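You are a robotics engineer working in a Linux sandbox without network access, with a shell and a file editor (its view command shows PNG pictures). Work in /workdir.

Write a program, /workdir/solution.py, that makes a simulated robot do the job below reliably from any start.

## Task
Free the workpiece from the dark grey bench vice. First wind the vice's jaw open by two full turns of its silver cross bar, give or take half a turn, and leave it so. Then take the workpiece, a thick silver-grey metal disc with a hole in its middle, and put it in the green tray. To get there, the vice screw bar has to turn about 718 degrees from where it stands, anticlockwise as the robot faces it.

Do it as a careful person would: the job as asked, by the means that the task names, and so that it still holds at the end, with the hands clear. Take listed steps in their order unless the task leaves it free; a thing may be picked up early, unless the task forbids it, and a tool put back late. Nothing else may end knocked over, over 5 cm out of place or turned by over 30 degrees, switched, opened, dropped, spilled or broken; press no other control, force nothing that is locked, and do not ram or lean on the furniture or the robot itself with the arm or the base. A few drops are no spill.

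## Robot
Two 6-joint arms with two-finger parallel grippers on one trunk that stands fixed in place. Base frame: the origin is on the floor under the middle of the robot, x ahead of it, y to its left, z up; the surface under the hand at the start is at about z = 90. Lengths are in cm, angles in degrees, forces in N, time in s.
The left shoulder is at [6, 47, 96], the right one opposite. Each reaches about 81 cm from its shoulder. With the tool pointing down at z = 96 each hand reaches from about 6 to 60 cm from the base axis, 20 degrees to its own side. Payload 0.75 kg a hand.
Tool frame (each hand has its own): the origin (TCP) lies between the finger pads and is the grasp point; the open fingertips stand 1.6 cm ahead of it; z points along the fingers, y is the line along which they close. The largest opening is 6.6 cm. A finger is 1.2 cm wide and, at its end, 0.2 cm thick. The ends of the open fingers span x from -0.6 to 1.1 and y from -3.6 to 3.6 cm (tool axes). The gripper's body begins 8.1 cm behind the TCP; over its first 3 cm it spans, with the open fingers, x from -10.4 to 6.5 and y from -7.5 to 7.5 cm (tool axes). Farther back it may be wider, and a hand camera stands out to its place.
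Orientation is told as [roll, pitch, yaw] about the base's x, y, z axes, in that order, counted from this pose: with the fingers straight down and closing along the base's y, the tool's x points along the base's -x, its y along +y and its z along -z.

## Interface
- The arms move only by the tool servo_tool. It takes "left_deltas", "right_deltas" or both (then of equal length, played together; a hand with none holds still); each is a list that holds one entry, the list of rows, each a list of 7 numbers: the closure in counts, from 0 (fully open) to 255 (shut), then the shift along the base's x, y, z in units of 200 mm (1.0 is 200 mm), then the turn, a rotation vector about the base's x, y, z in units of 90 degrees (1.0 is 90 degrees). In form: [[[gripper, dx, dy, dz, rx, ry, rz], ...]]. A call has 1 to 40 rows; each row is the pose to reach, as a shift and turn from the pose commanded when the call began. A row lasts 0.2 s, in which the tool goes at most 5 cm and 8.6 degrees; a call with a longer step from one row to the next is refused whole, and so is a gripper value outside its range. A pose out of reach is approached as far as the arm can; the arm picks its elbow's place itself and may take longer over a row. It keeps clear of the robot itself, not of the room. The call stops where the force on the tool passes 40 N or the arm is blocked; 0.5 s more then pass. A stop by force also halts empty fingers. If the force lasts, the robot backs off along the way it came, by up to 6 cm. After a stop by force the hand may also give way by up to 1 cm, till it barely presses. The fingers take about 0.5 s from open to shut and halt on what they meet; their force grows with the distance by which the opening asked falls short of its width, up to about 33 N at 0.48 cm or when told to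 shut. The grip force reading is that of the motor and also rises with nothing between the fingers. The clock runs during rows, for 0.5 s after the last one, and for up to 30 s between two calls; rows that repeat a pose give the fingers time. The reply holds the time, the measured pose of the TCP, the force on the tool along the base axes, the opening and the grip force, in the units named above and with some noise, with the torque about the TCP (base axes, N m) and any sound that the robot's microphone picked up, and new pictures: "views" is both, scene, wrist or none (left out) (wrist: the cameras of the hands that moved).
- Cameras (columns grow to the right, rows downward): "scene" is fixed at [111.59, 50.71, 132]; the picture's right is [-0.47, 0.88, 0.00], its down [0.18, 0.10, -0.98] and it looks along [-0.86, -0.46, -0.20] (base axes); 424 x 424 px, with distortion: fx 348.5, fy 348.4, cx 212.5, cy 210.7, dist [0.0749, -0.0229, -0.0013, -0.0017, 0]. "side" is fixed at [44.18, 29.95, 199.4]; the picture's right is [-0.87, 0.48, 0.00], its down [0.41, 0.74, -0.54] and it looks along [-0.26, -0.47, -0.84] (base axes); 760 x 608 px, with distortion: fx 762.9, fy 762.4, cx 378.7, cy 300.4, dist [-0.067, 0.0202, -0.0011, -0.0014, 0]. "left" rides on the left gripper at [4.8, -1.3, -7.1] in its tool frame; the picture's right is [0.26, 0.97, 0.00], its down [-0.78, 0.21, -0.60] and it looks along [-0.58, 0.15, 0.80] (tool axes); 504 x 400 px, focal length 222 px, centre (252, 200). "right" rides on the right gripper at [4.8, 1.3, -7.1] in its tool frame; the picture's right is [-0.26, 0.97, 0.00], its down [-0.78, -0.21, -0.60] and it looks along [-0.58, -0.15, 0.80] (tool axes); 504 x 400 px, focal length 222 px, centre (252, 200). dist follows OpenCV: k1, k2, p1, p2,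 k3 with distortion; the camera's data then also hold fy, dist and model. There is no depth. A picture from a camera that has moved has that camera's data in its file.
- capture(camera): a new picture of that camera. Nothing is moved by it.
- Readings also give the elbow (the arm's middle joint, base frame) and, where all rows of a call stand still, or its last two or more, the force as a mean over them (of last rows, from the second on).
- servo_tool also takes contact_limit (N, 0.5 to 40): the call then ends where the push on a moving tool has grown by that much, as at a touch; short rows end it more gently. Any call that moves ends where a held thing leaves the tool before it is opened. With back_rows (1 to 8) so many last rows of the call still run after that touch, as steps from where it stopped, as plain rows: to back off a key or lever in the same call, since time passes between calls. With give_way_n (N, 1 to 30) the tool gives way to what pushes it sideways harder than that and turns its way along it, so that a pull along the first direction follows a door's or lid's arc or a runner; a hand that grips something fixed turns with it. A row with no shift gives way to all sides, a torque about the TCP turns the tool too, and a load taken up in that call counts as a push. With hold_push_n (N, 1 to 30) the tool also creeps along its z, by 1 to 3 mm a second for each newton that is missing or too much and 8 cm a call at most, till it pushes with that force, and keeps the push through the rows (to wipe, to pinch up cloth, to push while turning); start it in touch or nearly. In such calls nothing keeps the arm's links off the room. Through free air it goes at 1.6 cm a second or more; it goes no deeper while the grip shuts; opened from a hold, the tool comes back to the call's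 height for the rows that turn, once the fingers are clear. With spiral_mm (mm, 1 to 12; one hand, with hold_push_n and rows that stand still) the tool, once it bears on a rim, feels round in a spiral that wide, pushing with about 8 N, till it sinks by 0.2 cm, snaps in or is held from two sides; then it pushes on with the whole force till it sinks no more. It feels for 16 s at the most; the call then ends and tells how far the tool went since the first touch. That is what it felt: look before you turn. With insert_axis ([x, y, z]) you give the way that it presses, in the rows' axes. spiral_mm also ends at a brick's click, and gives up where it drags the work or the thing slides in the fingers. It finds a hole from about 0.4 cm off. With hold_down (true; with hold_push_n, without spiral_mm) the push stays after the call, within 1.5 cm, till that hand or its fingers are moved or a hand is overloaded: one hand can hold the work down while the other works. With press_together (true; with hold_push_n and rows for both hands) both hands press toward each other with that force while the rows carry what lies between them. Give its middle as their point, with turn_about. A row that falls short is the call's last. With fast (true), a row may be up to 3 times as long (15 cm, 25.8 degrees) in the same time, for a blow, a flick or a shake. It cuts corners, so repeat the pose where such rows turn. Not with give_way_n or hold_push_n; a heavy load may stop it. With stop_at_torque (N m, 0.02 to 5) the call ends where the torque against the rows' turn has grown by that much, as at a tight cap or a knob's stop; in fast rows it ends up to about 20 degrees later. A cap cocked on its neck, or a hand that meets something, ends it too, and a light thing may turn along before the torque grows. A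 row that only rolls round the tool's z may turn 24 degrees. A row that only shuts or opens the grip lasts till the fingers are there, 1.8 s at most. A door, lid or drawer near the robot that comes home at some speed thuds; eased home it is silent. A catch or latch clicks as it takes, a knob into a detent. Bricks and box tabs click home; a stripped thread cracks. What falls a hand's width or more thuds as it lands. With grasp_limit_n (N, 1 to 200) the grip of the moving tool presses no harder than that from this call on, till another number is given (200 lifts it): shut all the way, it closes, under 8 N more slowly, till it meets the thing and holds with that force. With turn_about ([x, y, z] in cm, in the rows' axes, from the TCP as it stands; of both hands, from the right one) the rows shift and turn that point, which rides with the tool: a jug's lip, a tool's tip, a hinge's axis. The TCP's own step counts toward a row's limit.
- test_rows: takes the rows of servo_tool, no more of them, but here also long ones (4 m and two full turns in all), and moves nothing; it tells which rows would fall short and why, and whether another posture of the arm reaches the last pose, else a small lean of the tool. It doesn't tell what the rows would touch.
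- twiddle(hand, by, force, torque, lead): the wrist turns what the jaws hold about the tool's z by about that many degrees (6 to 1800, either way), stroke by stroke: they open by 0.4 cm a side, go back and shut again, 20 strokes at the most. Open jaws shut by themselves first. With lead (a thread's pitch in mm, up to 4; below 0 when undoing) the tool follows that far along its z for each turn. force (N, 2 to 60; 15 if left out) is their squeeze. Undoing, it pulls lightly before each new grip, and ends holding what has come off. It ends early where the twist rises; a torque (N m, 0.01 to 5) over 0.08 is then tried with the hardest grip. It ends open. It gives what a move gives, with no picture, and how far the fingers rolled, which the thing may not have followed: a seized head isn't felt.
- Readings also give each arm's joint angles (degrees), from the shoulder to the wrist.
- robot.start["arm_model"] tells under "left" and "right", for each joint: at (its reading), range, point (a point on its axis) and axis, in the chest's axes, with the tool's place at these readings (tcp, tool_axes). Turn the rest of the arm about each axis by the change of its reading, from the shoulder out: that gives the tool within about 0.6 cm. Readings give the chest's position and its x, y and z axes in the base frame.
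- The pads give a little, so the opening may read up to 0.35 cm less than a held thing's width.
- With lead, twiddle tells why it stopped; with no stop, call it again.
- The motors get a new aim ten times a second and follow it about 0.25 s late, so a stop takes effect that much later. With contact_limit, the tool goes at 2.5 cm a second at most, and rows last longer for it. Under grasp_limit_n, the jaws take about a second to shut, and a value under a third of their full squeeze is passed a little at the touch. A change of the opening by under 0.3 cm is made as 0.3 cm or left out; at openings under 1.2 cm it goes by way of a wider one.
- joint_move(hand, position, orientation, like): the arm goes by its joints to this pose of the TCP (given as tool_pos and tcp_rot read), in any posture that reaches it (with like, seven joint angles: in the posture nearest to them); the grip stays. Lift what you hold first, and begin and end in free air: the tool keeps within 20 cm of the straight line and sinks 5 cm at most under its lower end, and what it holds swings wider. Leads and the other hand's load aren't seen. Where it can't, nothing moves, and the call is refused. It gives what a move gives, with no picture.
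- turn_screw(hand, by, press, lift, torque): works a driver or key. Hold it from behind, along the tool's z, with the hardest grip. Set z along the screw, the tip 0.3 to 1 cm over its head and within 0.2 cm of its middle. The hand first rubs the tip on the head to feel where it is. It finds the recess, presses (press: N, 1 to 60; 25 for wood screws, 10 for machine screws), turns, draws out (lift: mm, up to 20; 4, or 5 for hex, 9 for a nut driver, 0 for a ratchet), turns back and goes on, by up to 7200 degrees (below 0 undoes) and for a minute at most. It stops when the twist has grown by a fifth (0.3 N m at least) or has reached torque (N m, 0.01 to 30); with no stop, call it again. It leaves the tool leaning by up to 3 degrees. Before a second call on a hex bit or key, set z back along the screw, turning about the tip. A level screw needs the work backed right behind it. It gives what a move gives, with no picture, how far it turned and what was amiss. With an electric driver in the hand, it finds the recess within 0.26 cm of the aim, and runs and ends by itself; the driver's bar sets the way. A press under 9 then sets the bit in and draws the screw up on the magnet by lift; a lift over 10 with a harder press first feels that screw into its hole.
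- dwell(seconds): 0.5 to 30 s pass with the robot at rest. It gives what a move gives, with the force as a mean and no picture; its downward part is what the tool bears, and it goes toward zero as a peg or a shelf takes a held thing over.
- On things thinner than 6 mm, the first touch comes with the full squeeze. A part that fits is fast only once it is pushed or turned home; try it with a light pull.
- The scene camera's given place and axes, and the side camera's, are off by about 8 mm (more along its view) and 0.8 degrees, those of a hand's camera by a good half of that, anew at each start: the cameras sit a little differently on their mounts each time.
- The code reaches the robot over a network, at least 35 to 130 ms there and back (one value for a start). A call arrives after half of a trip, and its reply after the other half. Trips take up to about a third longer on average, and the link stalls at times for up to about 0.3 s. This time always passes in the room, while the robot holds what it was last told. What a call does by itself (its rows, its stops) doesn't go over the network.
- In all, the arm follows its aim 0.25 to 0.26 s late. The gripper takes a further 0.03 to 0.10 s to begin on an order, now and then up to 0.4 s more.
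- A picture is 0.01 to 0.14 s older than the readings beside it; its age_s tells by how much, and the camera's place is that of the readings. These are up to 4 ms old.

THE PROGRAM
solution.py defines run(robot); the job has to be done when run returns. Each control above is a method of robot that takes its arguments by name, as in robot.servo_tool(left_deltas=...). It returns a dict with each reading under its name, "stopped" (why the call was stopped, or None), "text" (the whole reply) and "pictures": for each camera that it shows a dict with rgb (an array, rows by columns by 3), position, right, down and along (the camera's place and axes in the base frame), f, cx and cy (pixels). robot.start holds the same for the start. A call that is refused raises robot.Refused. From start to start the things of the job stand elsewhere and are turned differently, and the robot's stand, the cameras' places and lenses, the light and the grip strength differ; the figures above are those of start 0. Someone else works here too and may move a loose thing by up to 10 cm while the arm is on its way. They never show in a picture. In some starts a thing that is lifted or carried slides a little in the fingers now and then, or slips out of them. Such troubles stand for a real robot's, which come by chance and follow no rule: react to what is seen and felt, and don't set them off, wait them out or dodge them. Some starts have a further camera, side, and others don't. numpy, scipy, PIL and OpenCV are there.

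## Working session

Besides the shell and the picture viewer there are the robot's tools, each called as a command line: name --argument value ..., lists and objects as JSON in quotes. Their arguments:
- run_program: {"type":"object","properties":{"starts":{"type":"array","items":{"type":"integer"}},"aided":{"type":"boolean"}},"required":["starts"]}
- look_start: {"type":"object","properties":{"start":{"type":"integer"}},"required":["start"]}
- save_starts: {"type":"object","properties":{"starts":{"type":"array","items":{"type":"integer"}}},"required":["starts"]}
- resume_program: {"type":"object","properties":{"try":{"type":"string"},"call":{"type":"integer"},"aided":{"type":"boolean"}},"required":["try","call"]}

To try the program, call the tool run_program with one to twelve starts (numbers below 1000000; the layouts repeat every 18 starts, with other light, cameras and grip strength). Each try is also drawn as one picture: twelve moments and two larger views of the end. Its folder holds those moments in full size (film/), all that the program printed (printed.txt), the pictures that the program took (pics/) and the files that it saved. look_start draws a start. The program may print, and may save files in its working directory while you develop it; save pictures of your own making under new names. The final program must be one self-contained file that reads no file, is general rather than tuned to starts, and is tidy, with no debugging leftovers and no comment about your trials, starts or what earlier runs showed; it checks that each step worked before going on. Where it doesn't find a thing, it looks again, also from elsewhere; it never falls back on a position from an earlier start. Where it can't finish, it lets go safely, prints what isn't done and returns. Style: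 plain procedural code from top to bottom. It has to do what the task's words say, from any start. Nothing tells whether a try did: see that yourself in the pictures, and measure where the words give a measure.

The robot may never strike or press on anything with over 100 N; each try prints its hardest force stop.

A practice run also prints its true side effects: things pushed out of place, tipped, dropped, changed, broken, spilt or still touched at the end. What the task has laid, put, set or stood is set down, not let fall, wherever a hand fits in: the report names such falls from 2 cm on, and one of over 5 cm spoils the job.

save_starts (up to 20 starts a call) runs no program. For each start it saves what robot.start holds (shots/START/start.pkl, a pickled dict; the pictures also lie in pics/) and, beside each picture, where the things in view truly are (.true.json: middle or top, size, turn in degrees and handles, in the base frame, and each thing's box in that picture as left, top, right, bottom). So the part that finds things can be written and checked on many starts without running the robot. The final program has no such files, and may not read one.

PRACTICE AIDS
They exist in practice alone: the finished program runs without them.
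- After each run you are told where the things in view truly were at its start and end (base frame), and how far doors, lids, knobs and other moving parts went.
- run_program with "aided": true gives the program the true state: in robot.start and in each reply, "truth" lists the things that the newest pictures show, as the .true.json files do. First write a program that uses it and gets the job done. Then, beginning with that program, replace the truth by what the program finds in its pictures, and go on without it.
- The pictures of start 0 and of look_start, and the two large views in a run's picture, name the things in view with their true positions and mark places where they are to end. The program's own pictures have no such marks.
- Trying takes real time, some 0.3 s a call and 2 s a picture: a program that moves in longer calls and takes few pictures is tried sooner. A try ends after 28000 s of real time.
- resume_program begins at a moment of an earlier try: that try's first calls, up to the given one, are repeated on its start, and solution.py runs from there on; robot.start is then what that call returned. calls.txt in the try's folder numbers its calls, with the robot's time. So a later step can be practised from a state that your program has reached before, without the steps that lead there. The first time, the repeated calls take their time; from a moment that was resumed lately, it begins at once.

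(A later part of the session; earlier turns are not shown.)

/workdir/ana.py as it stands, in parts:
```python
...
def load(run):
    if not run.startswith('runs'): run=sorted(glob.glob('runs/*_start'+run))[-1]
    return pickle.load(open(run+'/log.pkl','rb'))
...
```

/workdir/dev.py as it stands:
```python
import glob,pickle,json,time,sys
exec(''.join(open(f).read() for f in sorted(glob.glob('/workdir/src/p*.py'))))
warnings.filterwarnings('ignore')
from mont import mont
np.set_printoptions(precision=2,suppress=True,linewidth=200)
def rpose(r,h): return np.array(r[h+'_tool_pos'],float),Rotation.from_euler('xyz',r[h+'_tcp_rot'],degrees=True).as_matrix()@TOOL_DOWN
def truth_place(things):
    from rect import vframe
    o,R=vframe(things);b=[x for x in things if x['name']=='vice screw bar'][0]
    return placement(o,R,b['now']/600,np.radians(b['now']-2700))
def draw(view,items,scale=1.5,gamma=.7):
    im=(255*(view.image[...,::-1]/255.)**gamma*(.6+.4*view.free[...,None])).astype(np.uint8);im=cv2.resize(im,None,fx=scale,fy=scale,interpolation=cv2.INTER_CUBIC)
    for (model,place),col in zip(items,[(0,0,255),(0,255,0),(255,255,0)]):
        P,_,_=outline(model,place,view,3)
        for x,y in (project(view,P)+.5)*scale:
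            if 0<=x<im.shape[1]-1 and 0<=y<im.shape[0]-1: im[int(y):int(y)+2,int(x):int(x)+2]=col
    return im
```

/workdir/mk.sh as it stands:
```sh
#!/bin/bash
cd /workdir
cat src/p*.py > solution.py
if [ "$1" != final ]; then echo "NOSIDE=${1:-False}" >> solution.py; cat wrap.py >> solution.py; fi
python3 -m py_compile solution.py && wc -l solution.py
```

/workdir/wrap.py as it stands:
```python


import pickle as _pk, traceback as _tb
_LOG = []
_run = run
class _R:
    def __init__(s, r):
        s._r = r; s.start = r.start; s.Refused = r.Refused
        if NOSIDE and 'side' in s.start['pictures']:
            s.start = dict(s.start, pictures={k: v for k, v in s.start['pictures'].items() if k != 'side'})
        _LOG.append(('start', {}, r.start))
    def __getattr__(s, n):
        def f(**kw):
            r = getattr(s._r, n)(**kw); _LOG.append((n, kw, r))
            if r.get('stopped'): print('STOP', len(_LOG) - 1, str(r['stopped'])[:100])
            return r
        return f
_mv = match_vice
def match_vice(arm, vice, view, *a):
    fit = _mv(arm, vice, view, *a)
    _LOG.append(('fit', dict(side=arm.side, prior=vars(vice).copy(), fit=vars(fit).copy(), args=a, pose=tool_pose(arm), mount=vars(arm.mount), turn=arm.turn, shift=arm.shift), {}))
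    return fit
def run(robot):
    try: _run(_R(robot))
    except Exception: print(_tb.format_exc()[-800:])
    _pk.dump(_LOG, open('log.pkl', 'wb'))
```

run_program --starts '[60012,60013,60014,60015,60016,60017,60018,60019,60020,60021,60022,60023]'

```text
start 60012: the program ran to its end; ended at 281 s after 221 calls; force stops 0; side effects: none; picture: runs/026_start60012/film.png
truly, at the start (base frame, cm): vice screw bar middle [22.6, -18.4, 95.8], turned to 2701.7 degrees (shut 0.0, open 4680.0); seal carrier middle [29.1, -25.5, 99.3], turned -135.0 degrees; green weighing tray middle [42.4, -39.6, 90.8], turned -135.0 degrees; vice jaw middle [28.2, -23.9, 97.3], slid to 4.5 (shut 0.0, open 8.0); ink pad middle [51.2, -54.8, 90.8], turned -135.0 degrees
truly, at the end (base frame, cm): vice screw bar middle [21.8, -17.5, 95.8], turned to 3420.6 degrees (shut 0.0, open 4680.0); seal carrier middle [42.8, -40.1, 91.0], turned -135.0 degrees; green weighing tray middle [42.5, -39.6, 90.8], turned -135.0 degrees; vice jaw middle [27.3, -23.1, 97.3], slid to 5.7 (shut 0.0, open 8.0); ink pad middle [51.2, -54.8, 90.8], turned -135.0 degrees; job card middle [65.1, -48.1, 90.0], turned -131.0 degrees; rubber stamp middle [61.5, -65.8, 93.9], turned -125.0 degrees
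truly, parts that move: vice screw bar turns from 0 (shut) to 4680 (open) degrees: 2701.7 at the start, 2701.7 to 3420.6 on the way, 3420.6 at the end; vice jaw slides from 0 (shut) to 80 (open) mm: 45 at the start, 45 to 57 on the way, 57 at the end
The bar has turned by 719 degrees, the jaw by 1.20 cm.
The disc lies in the tray.

start 60013: the program ran to its end; ended at 253 s after 196 calls; force stops 0; side effects: none; picture: runs/026_start60013/film.png
truly, at the start (base frame, cm): vice screw bar middle [19.1, -7.7, 95.8], turned to 2701.7 degrees (shut 0.0, open 4680.0); seal carrier middle [25.5, -14.9, 99.3], turned -135.0 degrees; green weighing tray middle [38.9, -29.0, 90.8], turned -135.0 degrees; vice jaw middle [24.6, -13.3, 97.3], slid to 4.5 (shut 0.0, open 8.0); ink pad middle [47.7, -44.2, 90.8], turned -135.0 degrees; rubber stamp middle [58.0, -55.1, 93.9], turned -125.0 degrees; job card middle [61.5, -37.5, 90.0], turned -131.0 degrees
truly, at the end (base frame, cm): vice screw bar middle [18.2, -6.9, 95.8], turned to 3419.8 degrees (shut 0.0, open 4680.0); seal carrier middle [39.0, -29.8, 91.0], turned -135.0 degrees; green weighing tray middle [38.9, -29.0, 90.8], turned -135.0 degrees; ink pad middle [47.7, -44.2, 90.8], turned -135.0 degrees; rubber stamp middle [58.0, -55.1, 93.9], turned -125.0 degrees; vice jaw middle [23.8, -12.5, 97.3], slid to 5.7 (shut 0.0, open 8.0); job card middle [61.5, -37.5, 90.0], turned -131.0 degrees
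truly, parts that move: vice screw bar turns from 0 (shut) to 4680 (open) degrees: 2701.7 at the start, 2701.7 to 3419.8 on the way, 3419.8 at the end; vice jaw slides from 0 (shut) to 80 (open) mm: 45 at the start, 45 to 57 on the way, 57 at the end
The bar has turned by 718 degrees, the jaw by 1.23 cm.
The disc lies in the tray.

start 60014: the program ran to its end; ended at 267 s after 205 calls; force stops 0; side effects: none; picture: runs/026_start60014/film.png
truly, at the start (base frame, cm): vice screw bar middle [26.1, -7.8, 95.8], turned to 2701.7 degrees (shut 0.0, open 4680.0); seal carrier middle [32.6, -14.9, 99.3], turned -135.0 degrees; green weighing tray middle [46.0, -29.0, 90.8], turned -135.0 degrees; vice jaw middle [31.7, -13.3, 97.3], slid to 4.5 (shut 0.0, open 8.0); ink pad middle [54.8, -44.2, 90.8], turned -135.0 degrees
truly, at the end (base frame, cm): vice screw bar middle [25.3, -6.9, 95.8], turned to 3420.3 degrees (shut 0.0, open 4680.0); seal carrier middle [46.2, -30.0, 91.0], turned -135.0 degrees; green weighing tray middle [46.0, -29.0, 90.8], turned -135.0 degrees; ink pad middle [54.8, -44.2, 90.8], turned -135.0 degrees; vice jaw middle [30.9, -12.5, 97.3], slid to 5.7 (shut 0.0, open 8.0); rubber stamp middle [65.1, -55.2, 93.9], turned -125.0 degrees
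truly, parts that move: vice screw bar turns from 0 (shut) to 4680 (open) degrees: 2701.7 at the start, 2701.7 to 3420.3 on the way, 3420.3 at the end; vice jaw slides from 0 (shut) to 80 (open) mm: 45 at the start, 45 to 57 on the way, 57 at the end
The bar has turned by 719 degrees, the jaw by 1.19 cm.
The disc lies in the tray.

start 60015: the program ran to its end; ended at 260 s after 197 calls; force stops 0; side effects: none; picture: runs/026_start60015/film.png
truly, at the start (base frame, cm): vice screw bar middle [19.1, -7.8, 95.8], turned to 2701.7 degrees (shut 0.0, open 4680.0); seal carrier middle [25.5, -14.9, 99.3], turned -135.0 degrees; green weighing tray middle [38.9, -29.0, 90.8], turned -135.0 degrees; vice jaw middle [24.6, -13.3, 97.3], slid to 4.5 (shut 0.0, open 8.0); ink pad middle [47.7, -44.2, 90.8], turned -135.0 degrees
truly, at the end (base frame, cm): vice screw bar middle [18.2, -6.9, 95.8], turned to 3419.9 degrees (shut 0.0, open 4680.0); seal carrier middle [38.7, -29.9, 91.0], turned -130.0 degrees; green weighing tray middle [38.9, -29.0, 90.8], turned -135.0 degrees; ink pad middle [47.7, -44.2, 90.8], turned -135.0 degrees; rubber stamp middle [58.0, -55.2, 93.9], turned -125.0 degrees; vice jaw middle [23.8, -12.5, 97.3], slid to 5.7 (shut 0.0, open 8.0); job card middle [61.5, -37.5, 90.0], turned -131.0 degrees
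truly, parts that move: vice screw bar turns from 0 (shut) to 4680 (open) degrees: 2701.7 at the start, 2701.7 to 3419.9 on the way, 3419.9 at the end; vice jaw slides from 0 (shut) to 80 (open) mm: 45 at the start, 45 to 57 on the way, 57 at the end
The bar has turned by 718 degrees, the jaw by 1.18 cm.
The disc lies in the tray.

start 60016: the program ran to its end; ended at 269 s after 214 calls; force stops 0; side effects: none; picture: runs/026_start60016/film.png
truly, at the start (base frame, cm): vice screw bar middle [29.7, -11.3, 95.8], turned to 2701.7 degrees (shut 0.0, open 4680.0); seal carrier middle [36.1, -18.5, 99.3], turned -135.0 degrees; green weighing tray middle [49.5, -32.5, 90.8], turned -135.0 degrees; vice jaw middle [35.2, -16.9, 97.3], slid to 4.5 (shut 0.0, open 8.0); ink pad middle [58.3, -47.7, 90.8], turned -135.0 degrees
truly, at the end (base frame, cm): vice screw bar middle [28.8, -10.4, 95.8], turned to 3420.4 degrees (shut 0.0, open 4680.0); seal carrier middle [49.5, -33.2, 91.0], turned -154.0 degrees; green weighing tray middle [49.5, -32.5, 90.8], turned -135.0 degrees; vice jaw middle [34.4, -16.0, 97.3], slid to 5.7 (shut 0.0, open 8.0); ink pad middle [58.3, -47.7, 90.8], turned -135.0 degrees
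truly, parts that move: vice screw bar turns from 0 (shut) to 4680 (open) degrees: 2701.7 at the start, 2701.7 to 3420.4 on the way, 3420.4 at the end; vice jaw slides from 0 (shut) to 80 (open) mm: 45 at the start, 45 to 57 on the way, 57 at the end
The bar has turned by 719 degrees, the jaw by 1.18 cm.
The disc lies in the tray.

start 60017: the program ran to its end; ended at 273 s after 202 calls; force stops 0; side effects: none; picture: runs/026_start60017/film.png
truly, at the start (base frame, cm): vice screw bar middle [26.1, -7.7, 95.8], turned to 2701.7 degrees (shut 0.0, open 4680.0); seal carrier middle [32.6, -14.9, 99.3], turned -135.0 degrees; green weighing tray middle [46.0, -29.0, 90.8], turned -135.0 degrees; vice jaw middle [31.7, -13.3, 97.3], slid to 4.5 (shut 0.0, open 8.0); ink pad middle [54.8, -44.2, 90.8], turned -135.0 degrees
truly, at the end (base frame, cm): vice screw bar middle [25.3, -6.9, 95.8], turned to 3420.5 degrees (shut 0.0, open 4680.0); seal carrier middle [46.4, -29.6, 91.0], turned -134.0 degrees; green weighing tray middle [46.0, -29.0, 90.8], turned -135.0 degrees; ink pad middle [54.8, -44.2, 90.8], turned -135.0 degrees; vice jaw middle [30.9, -12.5, 97.3], slid to 5.7 (shut 0.0, open 8.0); rubber stamp middle [65.1, -55.1, 93.9], turned -125.0 degrees
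truly, parts that move: vice screw bar turns from 0 (shut) to 4680 (open) degrees: 2701.7 at the start, 2701.7 to 3420.5 on the way, 3420.5 at the end; vice jaw slides from 0 (shut) to 80 (open) mm: 45 at the start, 45 to 57 on the way, 57 at the end
The bar has turned by 719 degrees, the jaw by 1.18 cm.
The disc lies in the tray.

start 60018: the program ran to its end; ended at 264 s after 206 calls; force stops 0; side effects: none; picture: runs/026_start60018/film.png
truly, at the start (base frame, cm): vice screw bar middle [19.1, -14.8, 95.8], turned to 2701.7 degrees (shut 0.0, open 4680.0); seal carrier middle [25.5, -22.0, 99.3], turned -135.0 degrees; green weighing tray middle [38.9, -36.1, 90.8], turned -135.0 degrees; vice jaw middle [24.6, -20.4, 97.3], slid to 4.5 (shut 0.0, open 8.0); ink pad middle [47.7, -51.2, 90.8], turned -135.0 degrees; job card middle [61.5, -44.5, 90.0], turned -131.0 degrees; rubber stamp middle [58.0, -62.2, 93.9], turned -125.0 degrees
truly, at the end (base frame, cm): vice screw bar middle [18.2, -14.0, 95.8], turned to 3420.9 degrees (shut 0.0, open 4680.0); seal carrier middle [39.0, -36.7, 91.0], turned -143.0 degrees; green weighing tray middle [38.9, -36.1, 90.8], turned -135.0 degrees; ink pad middle [47.7, -51.2, 90.8], turned -135.0 degrees; vice jaw middle [23.8, -19.6, 97.3], slid to 5.7 (shut 0.0, open 8.0); rubber stamp middle [58.0, -62.2, 93.9], turned -125.0 degrees; job card middle [61.5, -44.5, 90.0], turned -131.0 degrees
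truly, parts that move: vice screw bar turns from 0 (shut) to 4680 (open) degrees: 2701.7 at the start, 2701.7 to 3420.9 on the way, 3420.9 at the end; vice jaw slides from 0 (shut) to 80 (open) mm: 45 at the start, 45 to 57 on the way, 57 at the end
The bar has turned by 719 degrees, the jaw by 1.21 cm.
The disc lies in the tray.

start 60019: the program ran to its end; ended at 267 s after 201 calls; force stops 0; side effects: none; picture: runs/026_start60019/film.png
truly, at the start (base frame, cm): vice screw bar middle [22.6, -11.3, 95.8], turned to 2701.7 degrees (shut 0.0, open 4680.0); seal carrier middle [29.1, -18.5, 99.3], turned -135.0 degrees; green weighing tray middle [42.4, -32.5, 90.8], turned -135.0 degrees; ink pad middle [51.2, -47.7, 90.8], turned -135.0 degrees; vice jaw middle [28.2, -16.9, 97.3], slid to 4.5 (shut 0.0, open 8.0); rubber stamp middle [61.5, -58.7, 93.9], turned -125.0 degrees; job card middle [65.1, -41.0, 90.0], turned -131.0 degrees
truly, at the end (base frame, cm): vice screw bar middle [21.8, -10.4, 95.8], turned to 3420.4 degrees (shut 0.0, open 4680.0); seal carrier middle [42.5, -33.3, 91.0], turned -133.0 degrees; green weighing tray middle [42.4, -32.5, 90.8], turned -135.0 degrees; ink pad middle [51.2, -47.7, 90.8], turned -135.0 degrees; vice jaw middle [27.3, -16.0, 97.3], slid to 5.7 (shut 0.0, open 8.0); rubber stamp middle [61.5, -58.7, 93.9], turned -125.0 degrees; job card middle [65.1, -41.0, 90.0], turned -131.0 degrees
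truly, parts that move: vice screw bar turns from 0 (shut) to 4680 (open) degrees: 2701.7 at the start, 2701.7 to 3420.4 on the way, 3420.4 at the end; vice jaw slides from 0 (shut) to 80 (open) mm: 45 at the start, 45 to 57 on the way, 57 at the end
The bar has turned by 719 degrees, the jaw by 1.19 cm.
The disc lies in the tray.

start 60020: the program ran to its end; ended at 316 s after 240 calls; force stops 0; side effects: none; picture: runs/026_start60020/film.png
truly, at the start (base frame, cm): vice screw bar middle [22.6, -11.3, 95.8], turned to 2701.7 degrees (shut 0.0, open 4680.0); seal carrier middle [29.1, -18.5, 99.3], turned -135.0 degrees; green weighing tray middle [42.4, -32.5, 90.8], turned -135.0 degrees; vice jaw middle [28.2, -16.9, 97.3], slid to 4.5 (shut 0.0, open 8.0); ink pad middle [51.2, -47.7, 90.8], turned -135.0 degrees; rubber stamp middle [61.5, -58.7, 93.9], turned -125.0 degrees; job card middle [65.1, -41.0, 90.0], turned -131.0 degrees
truly, at the end (base frame, cm): vice screw bar middle [21.8, -10.4, 95.8], turned to 3420.3 degrees (shut 0.0, open 4680.0); seal carrier middle [42.5, -33.2, 91.0], turned -136.0 degrees; green weighing tray middle [42.4, -32.5, 90.8], turned -135.0 degrees; ink pad middle [51.2, -47.7, 90.8], turned -135.0 degrees; vice jaw middle [27.3, -16.0, 97.3], slid to 5.7 (shut 0.0, open 8.0); rubber stamp middle [61.5, -58.7, 93.9], turned -125.0 degrees; job card middle [65.1, -41.0, 90.0], turned -131.0 degrees
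truly, parts that move: vice screw bar turns from 0 (shut) to 4680 (open) degrees: 2701.7 at the start, 2701.7 to 3420.3 on the way, 3420.3 at the end; vice jaw slides from 0 (shut) to 80 (open) mm: 45 at the start, 45 to 57 on the way, 57 at the end
The bar has turned by 719 degrees, the jaw by 1.21 cm.
STOP 228 stopped in row 1 (right hand): the held thing left the tool; the commanded pose is now the measured 
The disc lies in the tray.

start 60021: the program ran to its end; ended at 262 s after 204 calls; force stops 0; side effects: none; picture: runs/026_start60021/film.png
truly, at the start (base frame, cm): vice screw bar middle [29.7, -11.3, 95.8], turned to 2701.7 degrees (shut 0.0, open 4680.0); seal carrier middle [36.1, -18.5, 99.3], turned -135.0 degrees; green weighing tray middle [49.5, -32.5, 90.8], turned -135.0 degrees; vice jaw middle [35.2, -16.9, 97.3], slid to 4.5 (shut 0.0, open 8.0); ink pad middle [58.3, -47.7, 90.8], turned -135.0 degrees; rubber stamp middle [68.6, -58.7, 93.9], turned -125.0 degrees; job card middle [72.1, -41.0, 90.0], turned -131.0 degrees
truly, at the end (base frame, cm): vice screw bar middle [28.8, -10.4, 95.8], turned to 3420.4 degrees (shut 0.0, open 4680.0); seal carrier middle [50.3, -32.8, 91.0], turned -165.0 degrees; green weighing tray middle [50.0, -32.4, 90.8], turned -135.0 degrees; vice jaw middle [34.4, -16.0, 97.3], slid to 5.7 (shut 0.0, open 8.0); ink pad middle [58.3, -47.7, 90.8], turned -135.0 degrees
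truly, parts that move: vice screw bar turns from 0 (shut) to 4680 (open) degrees: 2701.7 at the start, 2701.7 to 3420.4 on the way, 3420.4 at the end; vice jaw slides from 0 (shut) to 80 (open) mm: 45 at the start, 45 to 57 on the way, 57 at the end
The bar has turned by 719 degrees, the jaw by 1.18 cm.
The disc lies in the tray.

start 60022: the program ran to its end; ended at 266 s after 211 calls; force stops 0; side effects: none; picture: runs/026_start60022/film.png
truly, at the start (base frame, cm): vice screw bar middle [29.7, -11.3, 95.8], turned to 2701.7 degrees (shut 0.0, open 4680.0); seal carrier middle [36.2, -18.5, 99.3], turned -135.0 degrees; green weighing tray middle [49.5, -32.5, 90.8], turned -135.0 degrees; vice jaw middle [35.3, -16.9, 97.3], slid to 4.5 (shut 0.0, open 8.0); ink pad middle [58.3, -47.7, 90.8], turned -135.0 degrees
truly, at the end (base frame, cm): vice screw bar middle [28.8, -10.4, 95.8], turned to 3420.6 degrees (shut 0.0, open 4680.0); seal carrier middle [50.1, -32.9, 91.0], turned -134.0 degrees; green weighing tray middle [49.9, -32.1, 90.8], turned -135.0 degrees; vice jaw middle [34.4, -16.0, 97.3], slid to 5.7 (shut 0.0, open 8.0); ink pad middle [58.3, -47.7, 90.8], turned -135.0 degrees
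truly, parts that move: vice screw bar turns from 0 (shut) to 4680 (open) degrees: 2701.7 at the start, 2701.7 to 3420.6 on the way, 3420.6 at the end; vice jaw slides from 0 (shut) to 80 (open) mm: 45 at the start, 45 to 57 on the way, 57 at the end
The bar has turned by 719 degrees, the jaw by 1.17 cm.
The disc lies in the tray.

start 60023: the program ran to its end; ended at 275 s after 219 calls; force stops 0; side effects: none; picture: runs/026_start60023/film.png
truly, at the start (base frame, cm): vice screw bar middle [26.1, -14.8, 95.8], turned to 2701.7 degrees (shut 0.0, open 4680.0); seal carrier middle [32.6, -22.0, 99.3], turned -135.0 degrees; green weighing tray middle [46.0, -36.1, 90.8], turned -135.0 degrees; vice jaw middle [31.7, -20.4, 97.3], slid to 4.5 (shut 0.0, open 8.0); ink pad middle [54.8, -51.2, 90.8], turned -135.0 degrees
truly, at the end (base frame, cm): vice screw bar middle [25.3, -14.0, 95.8], turned to 3420.9 degrees (shut 0.0, open 4680.0); seal carrier middle [46.7, -36.3, 91.0], turned -135.0 degrees; green weighing tray middle [46.3, -35.8, 90.8], turned -135.0 degrees; vice jaw middle [30.9, -19.5, 97.3], slid to 5.7 (shut 0.0, open 8.0); ink pad middle [54.8, -51.2, 90.8], turned -135.0 degrees; rubber stamp middle [65.1, -62.2, 93.9], turned -125.0 degrees
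truly, parts that move: vice screw bar turns from 0 (shut) to 4680 (open) degrees: 2701.7 at the start, 2701.7 to 3420.9 on the way, 3420.9 at the end; vice jaw slides from 0 (shut) to 80 (open) mm: 45 at the start, 45 to 57 on the way, 57 at the end
The bar has turned by 719 degrees, the jaw by 1.19 cm.
The disc lies in the tray.
```

```bash
cd /workdir; python3 - <<'EOF'
import sys; sys.argv=['x','60020']
from ana import *
L=load('runs/026_start60020')
for i,(n,kw,r) in enumerate(L):
    if 218<=i and n=='servo_tool':
        print(i,kw['right_deltas'][0][-1][0],r['right_tool_pos'],r['right_grip_width'],r['right_contact_force'][2],(r['stopped'] or '')[:20], r.get('sound',''))
EOF
```

```text
218 0 [28.49, -17.25, 101.71] 6.6 7.5  
219 0 [28.52, -17.35, 100.85] 6.6 7.1  
220 0 [28.56, -17.3, 100.15] 6.6 6.6  
223 255 [28.61, -17.33, 100.06] 4.51 6.5  
224 255 [28.61, -17.48, 100.86] 4.62 -6.6  
225 255 [28.91, -17.27, 102.68] 4.47 -7.4  
226 255 [29.28, -17.4, 104.19] 4.47 -7.7  
227 255 [29.41, -17.27, 105.84] 4.58 -8.8  
228 255 [29.69, -17.58, 105.99] 0.0 -1.2 stopped in row 1 (ri 
229 36 [29.7, -17.58, 105.99] 5.7 -1.4  
230 0 [29.7, -17.58, 105.99] 6.6 0.8  
231 0 [41.65, -30.71, 110.07] 6.6 -11.5  
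236 0 [40.18, -28.53, 110.2] 6.6 -10.2  
239 0 [28.04, -15.39, 108.8] 6.6 -7.9  
242 0 [29.19, -16.63, 105.85] 6.6 6.9  
245 0 [29.36, -16.81, 105.07] 6.6 6.3  
246 0 [29.24, -16.93, 104.1] 6.6 6.7  
247 0 [29.34, -16.94, 103.42] 6.6 5.8  
248 0 [29.3, -17.0, 102.44] 6.6 5.7  
249 0 [29.38, -17.09, 102.4] 6.6 2.8  
252 0 [29.54, -17.17, 102.08] 6.6 -1.0  
255 0 [29.51, -17.09, 101.77] 6.6 8.0  
256 0 [29.56, -17.08, 100.85] 6.6 6.9  
257 0 [29.64, -17.08, 100.25] 6.6 7.8  
260 255 [29.62, -17.09, 100.11] 4.51 12.6  
261 255 [29.41, -17.3, 100.48] 4.51 -8.1  
262 255 [29.58, -17.06, 102.22] 4.51 -9.3  
263 255 [29.56, -17.1, 104.21] 4.51 -9.5  
264 255 [29.4, -17.26, 105.8] 4.51 -9.7  
265 255 [32.82, -21.08, 106.26] 4.51 1.2  
266 255 [35.56, -25.31, 106.28] 4.51 -7.5  
267 255 [39.12, -29.18, 106.15] 4.51 -10.1  
268 255 [42.47, -32.95, 105.68] 4.51 -9.0  
271 255 [43.03, -33.21, 103.94] 4.51 6.1  
272 255 [42.95, -33.06, 101.15] 4.51 6.6  
273 255 [43.19, -33.02, 98.86] 4.51 6.8  
275 255 [43.33, -33.14, 96.43] 4.51 5.6  
276 255 [43.32, -33.17, 93.85] 4.51 6.3  
278 255 [43.18, -33.25, 93.43] 4.51 6.5  
279 255 [43.21, -33.25, 93.18] 4.51 6.5  
280 255 [43.04, -33.31, 92.79] 4.51 6.2  
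281 255 [43.05, -33.32, 92.41] 4.51 6.4  
282 255 [43.08, -33.32, 91.99] 4.51 7.0  
283 255 [43.1, -33.33, 91.96] 4.51 14.3  
284 255 [43.14, -33.35, 91.88] 4.51 21.9  
285 255 [42.97, -33.39, 91.92] 4.51 -1.6  
286 36 [42.95, -33.51, 91.92] 5.72 -1.2  
287 36 [42.78, -33.54, 92.5] 5.72 -6.6  
288 36 [42.97, -33.5, 93.99] 5.72 -10.0  
289 36 [43.02, -33.49, 96.05] 5.72 -9.7  
290 36 [43.08, -33.46, 97.43] 5.72 -9.7  
291 36 [42.95, -33.53, 98.8] 5.72 -10.0  
292 36 [43.06, -33.54, 100.39] 5.72 -8.8  
293 36 [43.03, -33.52, 101.5] 5.72 -8.8  
294 36 [42.99, -33.52, 102.79] 5.72 -9.3  
295 36 [43.08, -33.44, 104.27] 5.72 -8.5  
296 36 [42.96, -33.46, 105.84] 5.72 -9.5  
297 0 [42.97, -33.46, 105.93] 6.6 -2.2  
298 0 [42.27, -31.23, 111.0] 6.6 -11.6  
303 0 [31.36, -46.92, 117.22] 6.6 10.2  
```

```bash
cd /workdir; ./mk.sh final; md5sum solution.py final_v1.py
```

```text
1054 solution.py
f4a530c1d573872c9a5c30e426c4f929  solution.py
f4a530c1d573872c9a5c30e426c4f929  final_v1.py
```

run_program --starts '[70014,70015,70016,70017,70018,70019,70020,70021,70022,70023,70024,70025]'

```text
start 70014: the program ran to its end; ended at 253 s after 197 calls; force stops 0; side effects: none; picture: runs/027_start70014/film.png
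truly, at the start (base frame, cm): vice screw bar middle [19.1, -14.8, 95.8], turned to 2701.7 degrees (shut 0.0, open 4680.0); seal carrier middle [25.5, -22.0, 99.3], turned -135.0 degrees; green weighing tray middle [38.9, -36.1, 90.8], turned -135.0 degrees; vice jaw middle [24.6, -20.4, 97.3], slid to 4.5 (shut 0.0, open 8.0); ink pad middle [47.7, -51.2, 90.8], turned -135.0 degrees; job card middle [61.5, -44.5, 90.0], turned -131.0 degrees; rubber stamp middle [58.0, -62.2, 93.9], turned -125.0 degrees
truly, at the end (base frame, cm): vice screw bar middle [18.2, -14.0, 95.8], turned to 3421.0 degrees (shut 0.0, open 4680.0); seal carrier middle [39.3, -36.6, 91.0], turned -135.0 degrees; green weighing tray middle [38.9, -36.0, 90.8], turned -135.0 degrees; ink pad middle [47.7, -51.2, 90.8], turned -135.0 degrees; vice jaw middle [23.8, -19.5, 97.3], slid to 5.7 (shut 0.0, open 8.0); rubber stamp middle [58.0, -62.2, 93.9], turned -125.0 degrees; job card middle [61.5, -44.5, 90.0], turned -131.0 degrees
truly, parts that move: vice screw bar turns from 0 (shut) to 4680 (open) degrees: 2701.7 at the start, 2701.7 to 3421 on the way, 3421 at the end; vice jaw slides from 0 (shut) to 80 (open) mm: 45 at the start, 45 to 57 on the way, 57 at the end
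The bar has turned by 719 degrees, the jaw by 1.20 cm.
The disc lies in the tray.

start 70015: the program ran to its end; ended at 259 s after 200 calls; force stops 0; side effects: none; picture: runs/027_start70015/film.png
truly, at the start (base frame, cm): vice screw bar middle [19.1, -0.7, 95.8], turned to 2701.7 degrees (shut 0.0, open 4680.0); seal carrier middle [25.5, -7.9, 99.3], turned -135.0 degrees; green weighing tray middle [38.9, -21.9, 90.8], turned -135.0 degrees; vice jaw middle [24.6, -6.3, 97.3], slid to 4.5 (shut 0.0, open 8.0); ink pad middle [47.7, -37.1, 90.8], turned -135.0 degrees; job card middle [61.5, -30.4, 90.0], turned -131.0 degrees
truly, at the end (base frame, cm): vice screw bar middle [18.2, 0.2, 95.8], turned to 3420.6 degrees (shut 0.0, open 4680.0); seal carrier middle [39.2, -22.8, 91.0], turned -139.0 degrees; green weighing tray middle [38.9, -21.9, 90.8], turned -135.0 degrees; ink pad middle [47.7, -37.1, 90.8], turned -135.0 degrees; rubber stamp middle [58.0, -48.1, 93.9], turned -125.0 degrees; kitchen scale tare button middle [35.3, -81.2, 97.9], slid to -0.0 (shut 0.0, open 0.2); job card middle [61.5, -30.4, 90.0], turned -131.0 degrees; kitchen scale middle [45.3, -83.4, 96.9], turned -135.0 degrees
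truly, parts that move: vice screw bar turns from 0 (shut) to 4680 (open) degrees: 2701.7 at the start, 2701.7 to 3420.6 on the way, 3420.6 at the end; vice jaw slides from 0 (shut) to 80 (open) mm: 45 at the start, 45 to 57 on the way, 57 at the end; kitchen scale tare button slides from 0 (shut) to 2 (open) mm: -0 at the start, -0 to -0 on the way, -0 at the end
The bar has turned by 719 degrees, the jaw by 1.19 cm.
The disc lies in the tray.

start 70016: the program ran to its end; ended at 276 s after 203 calls; force stops 0; side effects: none; picture: runs/027_start70016/film.png
truly, at the start (base frame, cm): vice screw bar middle [22.6, -11.3, 95.8], turned to 2701.7 degrees (shut 0.0, open 4680.0); seal carrier middle [29.1, -18.5, 99.3], turned -135.0 degrees; green weighing tray middle [42.4, -32.5, 90.8], turned -135.0 degrees; vice jaw middle [28.2, -16.9, 97.3], slid to 4.5 (shut 0.0, open 8.0); ink pad middle [51.2, -47.7, 90.8], turned -135.0 degrees
truly, at the end (base frame, cm): vice screw bar middle [21.8, -10.4, 95.8], turned to 3420.2 degrees (shut 0.0, open 4680.0); seal carrier middle [42.7, -33.2, 91.0], turned -134.0 degrees; green weighing tray middle [42.5, -32.4, 90.8], turned -135.0 degrees; ink pad middle [51.2, -47.7, 90.8], turned -135.0 degrees; vice jaw middle [27.3, -16.0, 97.3], slid to 5.7 (shut 0.0, open 8.0); rubber stamp middle [61.5, -58.7, 93.9], turned -125.0 degrees
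truly, parts that move: vice screw bar turns from 0 (shut) to 4680 (open) degrees: 2701.7 at the start, 2701.7 to 3420.2 on the way, 3420.2 at the end; vice jaw slides from 0 (shut) to 80 (open) mm: 45 at the start, 45 to 57 on the way, 57 at the end
The bar has turned by 719 degrees, the jaw by 1.17 cm.
The disc lies in the tray.

start 70017: the program ran to its end; ended at 273 s after 212 calls; force stops 0; side effects: none; picture: runs/027_start70017/film.png
truly, at the start (base frame, cm): vice screw bar middle [29.7, -11.3, 95.8], turned to 2701.7 degrees (shut 0.0, open 4680.0); seal carrier middle [36.1, -18.5, 99.3], turned -135.0 degrees; green weighing tray middle [49.5, -32.5, 90.8], turned -135.0 degrees; vice jaw middle [35.2, -16.9, 97.3], slid to 4.5 (shut 0.0, open 8.0); ink pad middle [58.3, -47.7, 90.8], turned -135.0 degrees
truly, at the end (base frame, cm): vice screw bar middle [28.8, -10.4, 95.8], turned to 3421.2 degrees (shut 0.0, open 4680.0); seal carrier middle [49.3, -33.5, 91.0], turned -135.0 degrees; green weighing tray middle [49.1, -32.9, 90.8], turned -135.0 degrees; vice jaw middle [34.4, -16.0, 97.3], slid to 5.7 (shut 0.0, open 8.0); ink pad middle [58.3, -47.7, 90.8], turned -135.0 degrees
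truly, parts that move: vice screw bar turns from 0 (shut) to 4680 (open) degrees: 2701.7 at the start, 2701.7 to 3421.2 on the way, 3421.2 at the end; vice jaw slides from 0 (shut) to 80 (open) mm: 45 at the start, 45 to 57 on the way, 57 at the end
The bar has turned by 719 degrees, the jaw by 1.19 cm.
The disc lies in the tray.

start 70018: the program ran to its end; ended at 263 s after 215 calls; force stops 0; side effects: none; picture: runs/027_start70018/film.png
truly, at the start (base frame, cm): vice screw bar middle [26.1, -14.8, 95.8], turned to 2701.7 degrees (shut 0.0, open 4680.0); seal carrier middle [32.6, -22.0, 99.3], turned -135.0 degrees; green weighing tray middle [46.0, -36.1, 90.8], turned -135.0 degrees; vice jaw middle [31.7, -20.4, 97.3], slid to 4.5 (shut 0.0, open 8.0); ink pad middle [54.8, -51.2, 90.8], turned -135.0 degrees
truly, at the end (base frame, cm): vice screw bar middle [25.3, -14.0, 95.8], turned to 3420.7 degrees (shut 0.0, open 4680.0); seal carrier middle [46.2, -36.7, 91.0], turned -136.0 degrees; green weighing tray middle [46.0, -36.0, 90.8], turned -135.0 degrees; vice jaw middle [30.9, -19.6, 97.3], slid to 5.7 (shut 0.0, open 8.0); ink pad middle [54.8, -51.2, 90.8], turned -135.0 degrees
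truly, parts that move: vice screw bar turns from 0 (shut) to 4680 (open) degrees: 2701.7 at the start, 2701.7 to 3420.7 on the way, 3420.7 at the end; vice jaw slides from 0 (shut) to 80 (open) mm: 45 at the start, 45 to 57 on the way, 57 at the end
The bar has turned by 719 degrees, the jaw by 1.20 cm.
The disc lies in the tray.

start 70019: the program ran to its end; ended at 263 s after 216 calls; force stops 0; side effects: none; picture: runs/027_start70019/film.png
truly, at the start (base frame, cm): vice screw bar middle [19.1, -14.8, 95.8], turned to 2701.7 degrees (shut 0.0, open 4680.0); seal carrier middle [25.5, -22.0, 99.3], turned -135.0 degrees; green weighing tray middle [38.9, -36.1, 90.8], turned -135.0 degrees; vice jaw middle [24.6, -20.4, 97.3], slid to 4.5 (shut 0.0, open 8.0); ink pad middle [47.7, -51.2, 90.8], turned -135.0 degrees; job card middle [61.5, -44.5, 90.0], turned -131.0 degrees
truly, at the end (base frame, cm): vice screw bar middle [18.2, -14.0, 95.8], turned to 3420.0 degrees (shut 0.0, open 4680.0); seal carrier middle [38.9, -36.5, 91.0], turned -131.0 degrees; green weighing tray middle [38.9, -36.0, 90.8], turned -135.0 degrees; ink pad middle [47.7, -51.2, 90.8], turned -135.0 degrees; vice jaw middle [23.8, -19.6, 97.3], slid to 5.7 (shut 0.0, open 8.0); rubber stamp middle [58.0, -62.2, 93.9], turned -125.0 degrees; job card middle [61.5, -44.5, 90.0], turned -131.0 degrees
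truly, parts that move: vice screw bar turns from 0 (shut) to 4680 (open) degrees: 2701.7 at the start, 2701.7 to 3420 on the way, 3420 at the end; vice jaw slides from 0 (shut) to 80 (open) mm: 45 at the start, 45 to 57 on the way, 57 at the end
The bar has turned by 718 degrees, the jaw by 1.20 cm.
The disc lies in the tray.

start 70020: the program ran to its end; ended at 310 s after 232 calls; force stops 0; side effects: none; picture: runs/027_start70020/film.png
truly, at the start (base frame, cm): vice screw bar middle [22.6, -18.4, 95.8], turned to 2701.7 degrees (shut 0.0, open 4680.0); seal carrier middle [29.1, -25.5, 99.3], turned -135.0 degrees; green weighing tray middle [42.4, -39.6, 90.8], turned -135.0 degrees; vice jaw middle [28.2, -23.9, 97.3], slid to 4.5 (shut 0.0, open 8.0); ink pad middle [51.3, -54.8, 90.8], turned -135.0 degrees
truly, at the end (base frame, cm): vice screw bar middle [21.8, -17.5, 95.8], turned to 3420.9 degrees (shut 0.0, open 4680.0); seal carrier middle [42.7, -40.1, 91.0], turned -130.0 degrees; green weighing tray middle [42.4, -39.6, 90.8], turned -135.0 degrees; vice jaw middle [27.3, -23.1, 97.3], slid to 5.7 (shut 0.0, open 8.0); ink pad middle [51.3, -54.8, 90.8], turned -135.0 degrees; job card middle [65.1, -48.1, 90.0], turned -131.0 degrees; rubber stamp middle [61.5, -65.7, 93.9], turned -125.0 degrees
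truly, parts that move: vice screw bar turns from 0 (shut) to 4680 (open) degrees: 2701.7 at the start, 2701.7 to 3420.9 on the way, 3420.9 at the end; vice jaw slides from 0 (shut) to 80 (open) mm: 45 at the start, 45 to 57 on the way, 57 at the end
The bar has turned by 719 degrees, the jaw by 1.19 cm.
The disc lies in the tray.

start 70021: the program ran to its end; ended at 265 s after 199 calls; force stops 0; side effects: none; picture: runs/027_start70021/film.png
truly, at the start (base frame, cm): vice screw bar middle [19.1, -7.8, 95.8], turned to 2701.7 degrees (shut 0.0, open 4680.0); seal carrier middle [25.5, -14.9, 99.3], turned -135.0 degrees; green weighing tray middle [38.9, -29.0, 90.8], turned -135.0 degrees; ink pad middle [47.7, -44.2, 90.8], turned -135.0 degrees; vice jaw middle [24.6, -13.3, 97.3], slid to 4.5 (shut 0.0, open 8.0); rubber stamp middle [58.0, -55.2, 93.9], turned -125.0 degrees; job card middle [61.5, -37.5, 90.0], turned -131.0 degrees
truly, at the end (base frame, cm): vice screw bar middle [18.2, -6.9, 95.8], turned to 3419.9 degrees (shut 0.0, open 4680.0); seal carrier middle [39.0, -29.6, 91.0], turned -140.0 degrees; green weighing tray middle [38.9, -29.0, 90.8], turned -135.0 degrees; ink pad middle [47.7, -44.2, 90.8], turned -135.0 degrees; rubber stamp middle [58.0, -55.2, 93.9], turned -125.0 degrees; vice jaw middle [23.8, -12.5, 97.3], slid to 5.7 (shut 0.0, open 8.0); job card middle [61.5, -37.5, 90.0], turned -131.0 degrees
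truly, parts that move: vice screw bar turns from 0 (shut) to 4680 (open) degrees: 2701.7 at the start, 2701.7 to 3419.9 on the way, 3419.9 at the end; vice jaw slides from 0 (shut) to 80 (open) mm: 45 at the start, 45 to 57 on the way, 57 at the end
The bar has turned by 718 degrees, the jaw by 1.22 cm.
The disc lies in the tray.

start 70022: the program ran to its end; ended at 264 s after 208 calls; force stops 0; side effects: none; picture: runs/027_start70022/film.png
truly, at the start (base frame, cm): vice screw bar middle [26.1, -7.7, 95.8], turned to 2701.7 degrees (shut 0.0, open 4680.0); seal carrier middle [32.6, -14.9, 99.3], turned -135.0 degrees; green weighing tray middle [46.0, -29.0, 90.8], turned -135.0 degrees; vice jaw middle [31.7, -13.3, 97.3], slid to 4.5 (shut 0.0, open 8.0); ink pad middle [54.8, -44.2, 90.8], turned -135.0 degrees
truly, at the end (base frame, cm): vice screw bar middle [25.3, -6.9, 95.8], turned to 3420.5 degrees (shut 0.0, open 4680.0); seal carrier middle [45.8, -29.8, 91.0], turned -136.0 degrees; green weighing tray middle [45.6, -29.4, 90.8], turned -135.0 degrees; ink pad middle [54.8, -44.2, 90.8], turned -135.0 degrees; vice jaw middle [30.9, -12.5, 97.3], slid to 5.7 (shut 0.0, open 8.0); rubber stamp middle [65.1, -55.1, 93.9], turned -125.0 degrees
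truly, parts that move: vice screw bar turns from 0 (shut) to 4680 (open) degrees: 2701.7 at the start, 2701.7 to 3420.5 on the way, 3420.5 at the end; vice jaw slides from 0 (shut) to 80 (open) mm: 45 at the start, 45 to 57 on the way, 57 at the end
The bar has turned by 719 degrees, the jaw by 1.19 cm.
The disc lies in the tray.

start 70023: the program ran to its end; ended at 255 s after 201 calls; force stops 0; side effects: none; picture: runs/027_start70023/film.png
truly, at the start (base frame, cm): vice screw bar middle [19.1, -7.8, 95.8], turned to 2701.7 degrees (shut 0.0, open 4680.0); seal carrier middle [25.5, -14.9, 99.3], turned -135.0 degrees; green weighing tray middle [38.9, -29.0, 90.8], turned -135.0 degrees; ink pad middle [47.7, -44.2, 90.8], turned -135.0 degrees; vice jaw middle [24.6, -13.3, 97.3], slid to 4.5 (shut 0.0, open 8.0); job card middle [61.5, -37.5, 90.0], turned -131.0 degrees; rubber stamp middle [58.0, -55.2, 93.9], turned -125.0 degrees
truly, at the end (base frame, cm): vice screw bar middle [18.2, -6.9, 95.8], turned to 3420.6 degrees (shut 0.0, open 4680.0); seal carrier middle [38.6, -30.3, 91.0], turned -138.0 degrees; green weighing tray middle [38.6, -29.3, 90.8], turned -135.0 degrees; ink pad middle [47.7, -44.2, 90.8], turned -135.0 degrees; rubber stamp middle [58.0, -55.2, 93.9], turned -125.0 degrees; vice jaw middle [23.8, -12.5, 97.3], slid to 5.7 (shut 0.0, open 8.0); job card middle [61.5, -37.5, 90.0], turned -131.0 degrees
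truly, parts that move: vice screw bar turns from 0 (shut) to 4680 (open) degrees: 2701.7 at the start, 2701.7 to 3420.6 on the way, 3420.6 at the end; vice jaw slides from 0 (shut) to 80 (open) mm: 45 at the start, 45 to 57 on the way, 57 at the end
The bar has turned by 719 degrees, the jaw by 1.21 cm.
The disc lies in the tray.

start 70024: the program ran to its end; ended at 349 s after 261 calls; force stops 0; side effects: none; picture: runs/027_start70024/film.png
truly, at the start (base frame, cm): vice screw bar middle [29.7, -11.3, 95.8], turned to 2701.7 degrees (shut 0.0, open 4680.0); seal carrier middle [36.2, -18.5, 99.3], turned -135.0 degrees; green weighing tray middle [49.5, -32.5, 90.8], turned -135.0 degrees; vice jaw middle [35.3, -16.9, 97.3], slid to 4.5 (shut 0.0, open 8.0); ink pad middle [58.3, -47.7, 90.8], turned -135.0 degrees
truly, at the end (base frame, cm): vice screw bar middle [28.8, -10.4, 95.8], turned to 3421.0 degrees (shut 0.0, open 4680.0); seal carrier middle [50.4, -33.6, 91.0], turned -154.0 degrees; green weighing tray middle [49.5, -32.5, 90.8], turned -135.0 degrees; vice jaw middle [34.4, -16.0, 97.3], slid to 5.7 (shut 0.0, open 8.0); ink pad middle [58.3, -47.7, 90.8], turned -135.0 degrees
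truly, parts that move: vice screw bar turns from 0 (shut) to 4680 (open) degrees: 2701.7 at the start, 2701.7 to 3421 on the way, 3421 at the end; vice jaw slides from 0 (shut) to 80 (open) mm: 45 at the start, 45 to 57 on the way, 57 at the end
The bar has turned by 719 degrees, the jaw by 1.18 cm.
The disc lies in the tray.

start 70025: the program ran to its end; ended at 272 s after 204 calls; force stops 0; side effects: none; picture: runs/027_start70025/film.png
truly, at the start (base frame, cm): vice screw bar middle [26.1, -7.8, 95.8], turned to 2701.7 degrees (shut 0.0, open 4680.0); seal carrier middle [32.6, -14.9, 99.3], turned -135.0 degrees; green weighing tray middle [46.0, -29.0, 90.8], turned -135.0 degrees; vice jaw middle [31.7, -13.3, 97.3], slid to 4.5 (shut 0.0, open 8.0); ink pad middle [54.8, -44.2, 90.8], turned -135.0 degrees
truly, at the end (base frame, cm): vice screw bar middle [25.3, -6.9, 95.8], turned to 3420.1 degrees (shut 0.0, open 4680.0); seal carrier middle [46.1, -29.5, 91.0], turned -140.0 degrees; green weighing tray middle [46.0, -29.0, 90.8], turned -135.0 degrees; ink pad middle [54.8, -44.2, 90.8], turned -135.0 degrees; vice jaw middle [30.9, -12.5, 97.3], slid to 5.7 (shut 0.0, open 8.0); rubber stamp middle [65.1, -55.2, 93.9], turned -125.0 degrees
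truly, parts that move: vice screw bar turns from 0 (shut) to 4680 (open) degrees: 2701.7 at the start, 2701.7 to 3420.1 on the way, 3420.1 at the end; vice jaw slides from 0 (shut) to 80 (open) mm: 45 at the start, 45 to 57 on the way, 57 at the end
The bar has turned by 718 degrees, the jaw by 1.19 cm.
The disc lies in the tray.
```

```bash
cd /workdir; for d in runs/025_* runs/027_*; do echo ${d#*start} $(awk '{printf "%s", substr($4,1,1)}' $d/calls.txt | sed 's/.*j//' | tr -cd c | wc -c); done | tr '\n' ';'; python3 - <<'EOF'
import glob
from PIL import Image, ImageDraw
ims=[]
for s in (70020,70024):
    run=f'runs/027_start{s}'
    fs=sorted(glob.glob(run+'/pics/*_right.png'))
    last=max(int(f.split('/')[-1][:3]) for f in glob.glob(run+'/pics/*_left.png'))
    fs=[f for f in fs if int(f.split('/')[-1][:3])>last][3:]
    print(s,len(fs))
    for f in fs:
        im=Image.open(f).convert('RGB').resize((227,180)); ImageDraw.Draw(im).text((3,3),f"{s} {f.split('/')[-1][:3]}",fill=(255,0,0)); ims.append(im)
W=Image.new('RGB',(8*227,180*((len(ims)+7)//8)))
for i,im in enumerate(ims): W.paste(im,((i%8)*227,(i//8)*180))
W.save('v/m70020.png')
EOF
```

```text
420 19;421 12;422 12;423 12;424 12;425 12;426 19;427 12;428 12;429 12;430 12;431 12;70014 12;70015 12;70016 12;70017 12;70018 13;70019 12;70020 19;70021 12;70022 12;70023 12;70024 27;70025 12;70020 16
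70024 24
```

View /workdir/v/m70020.png

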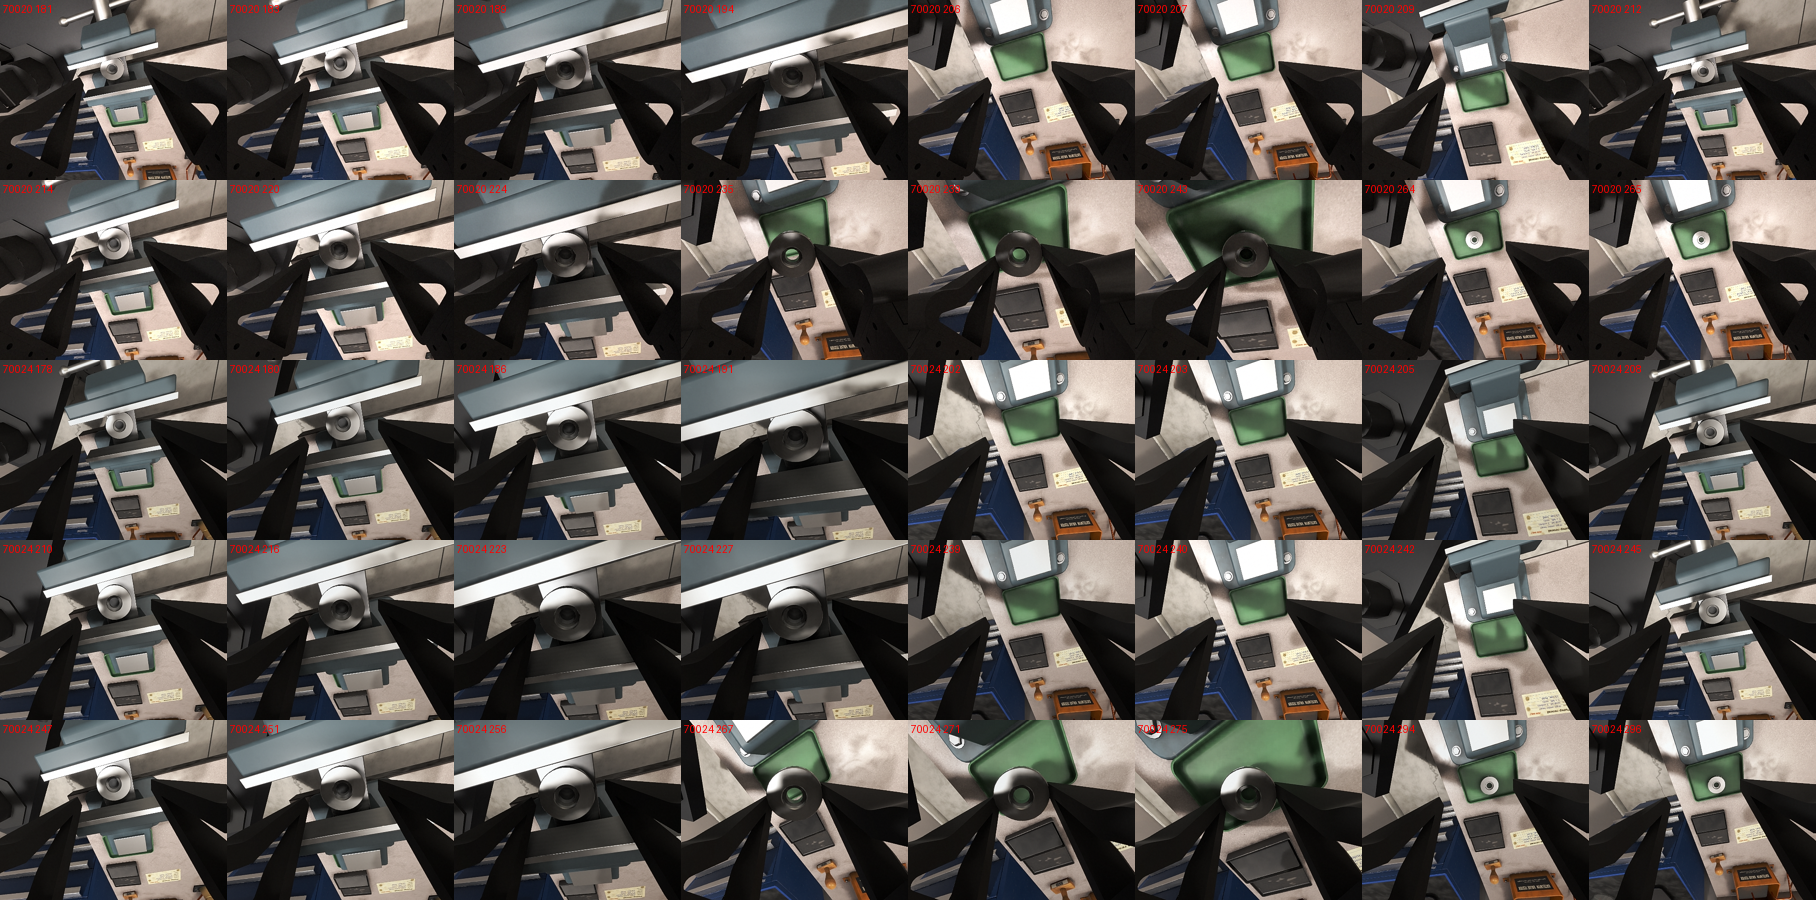

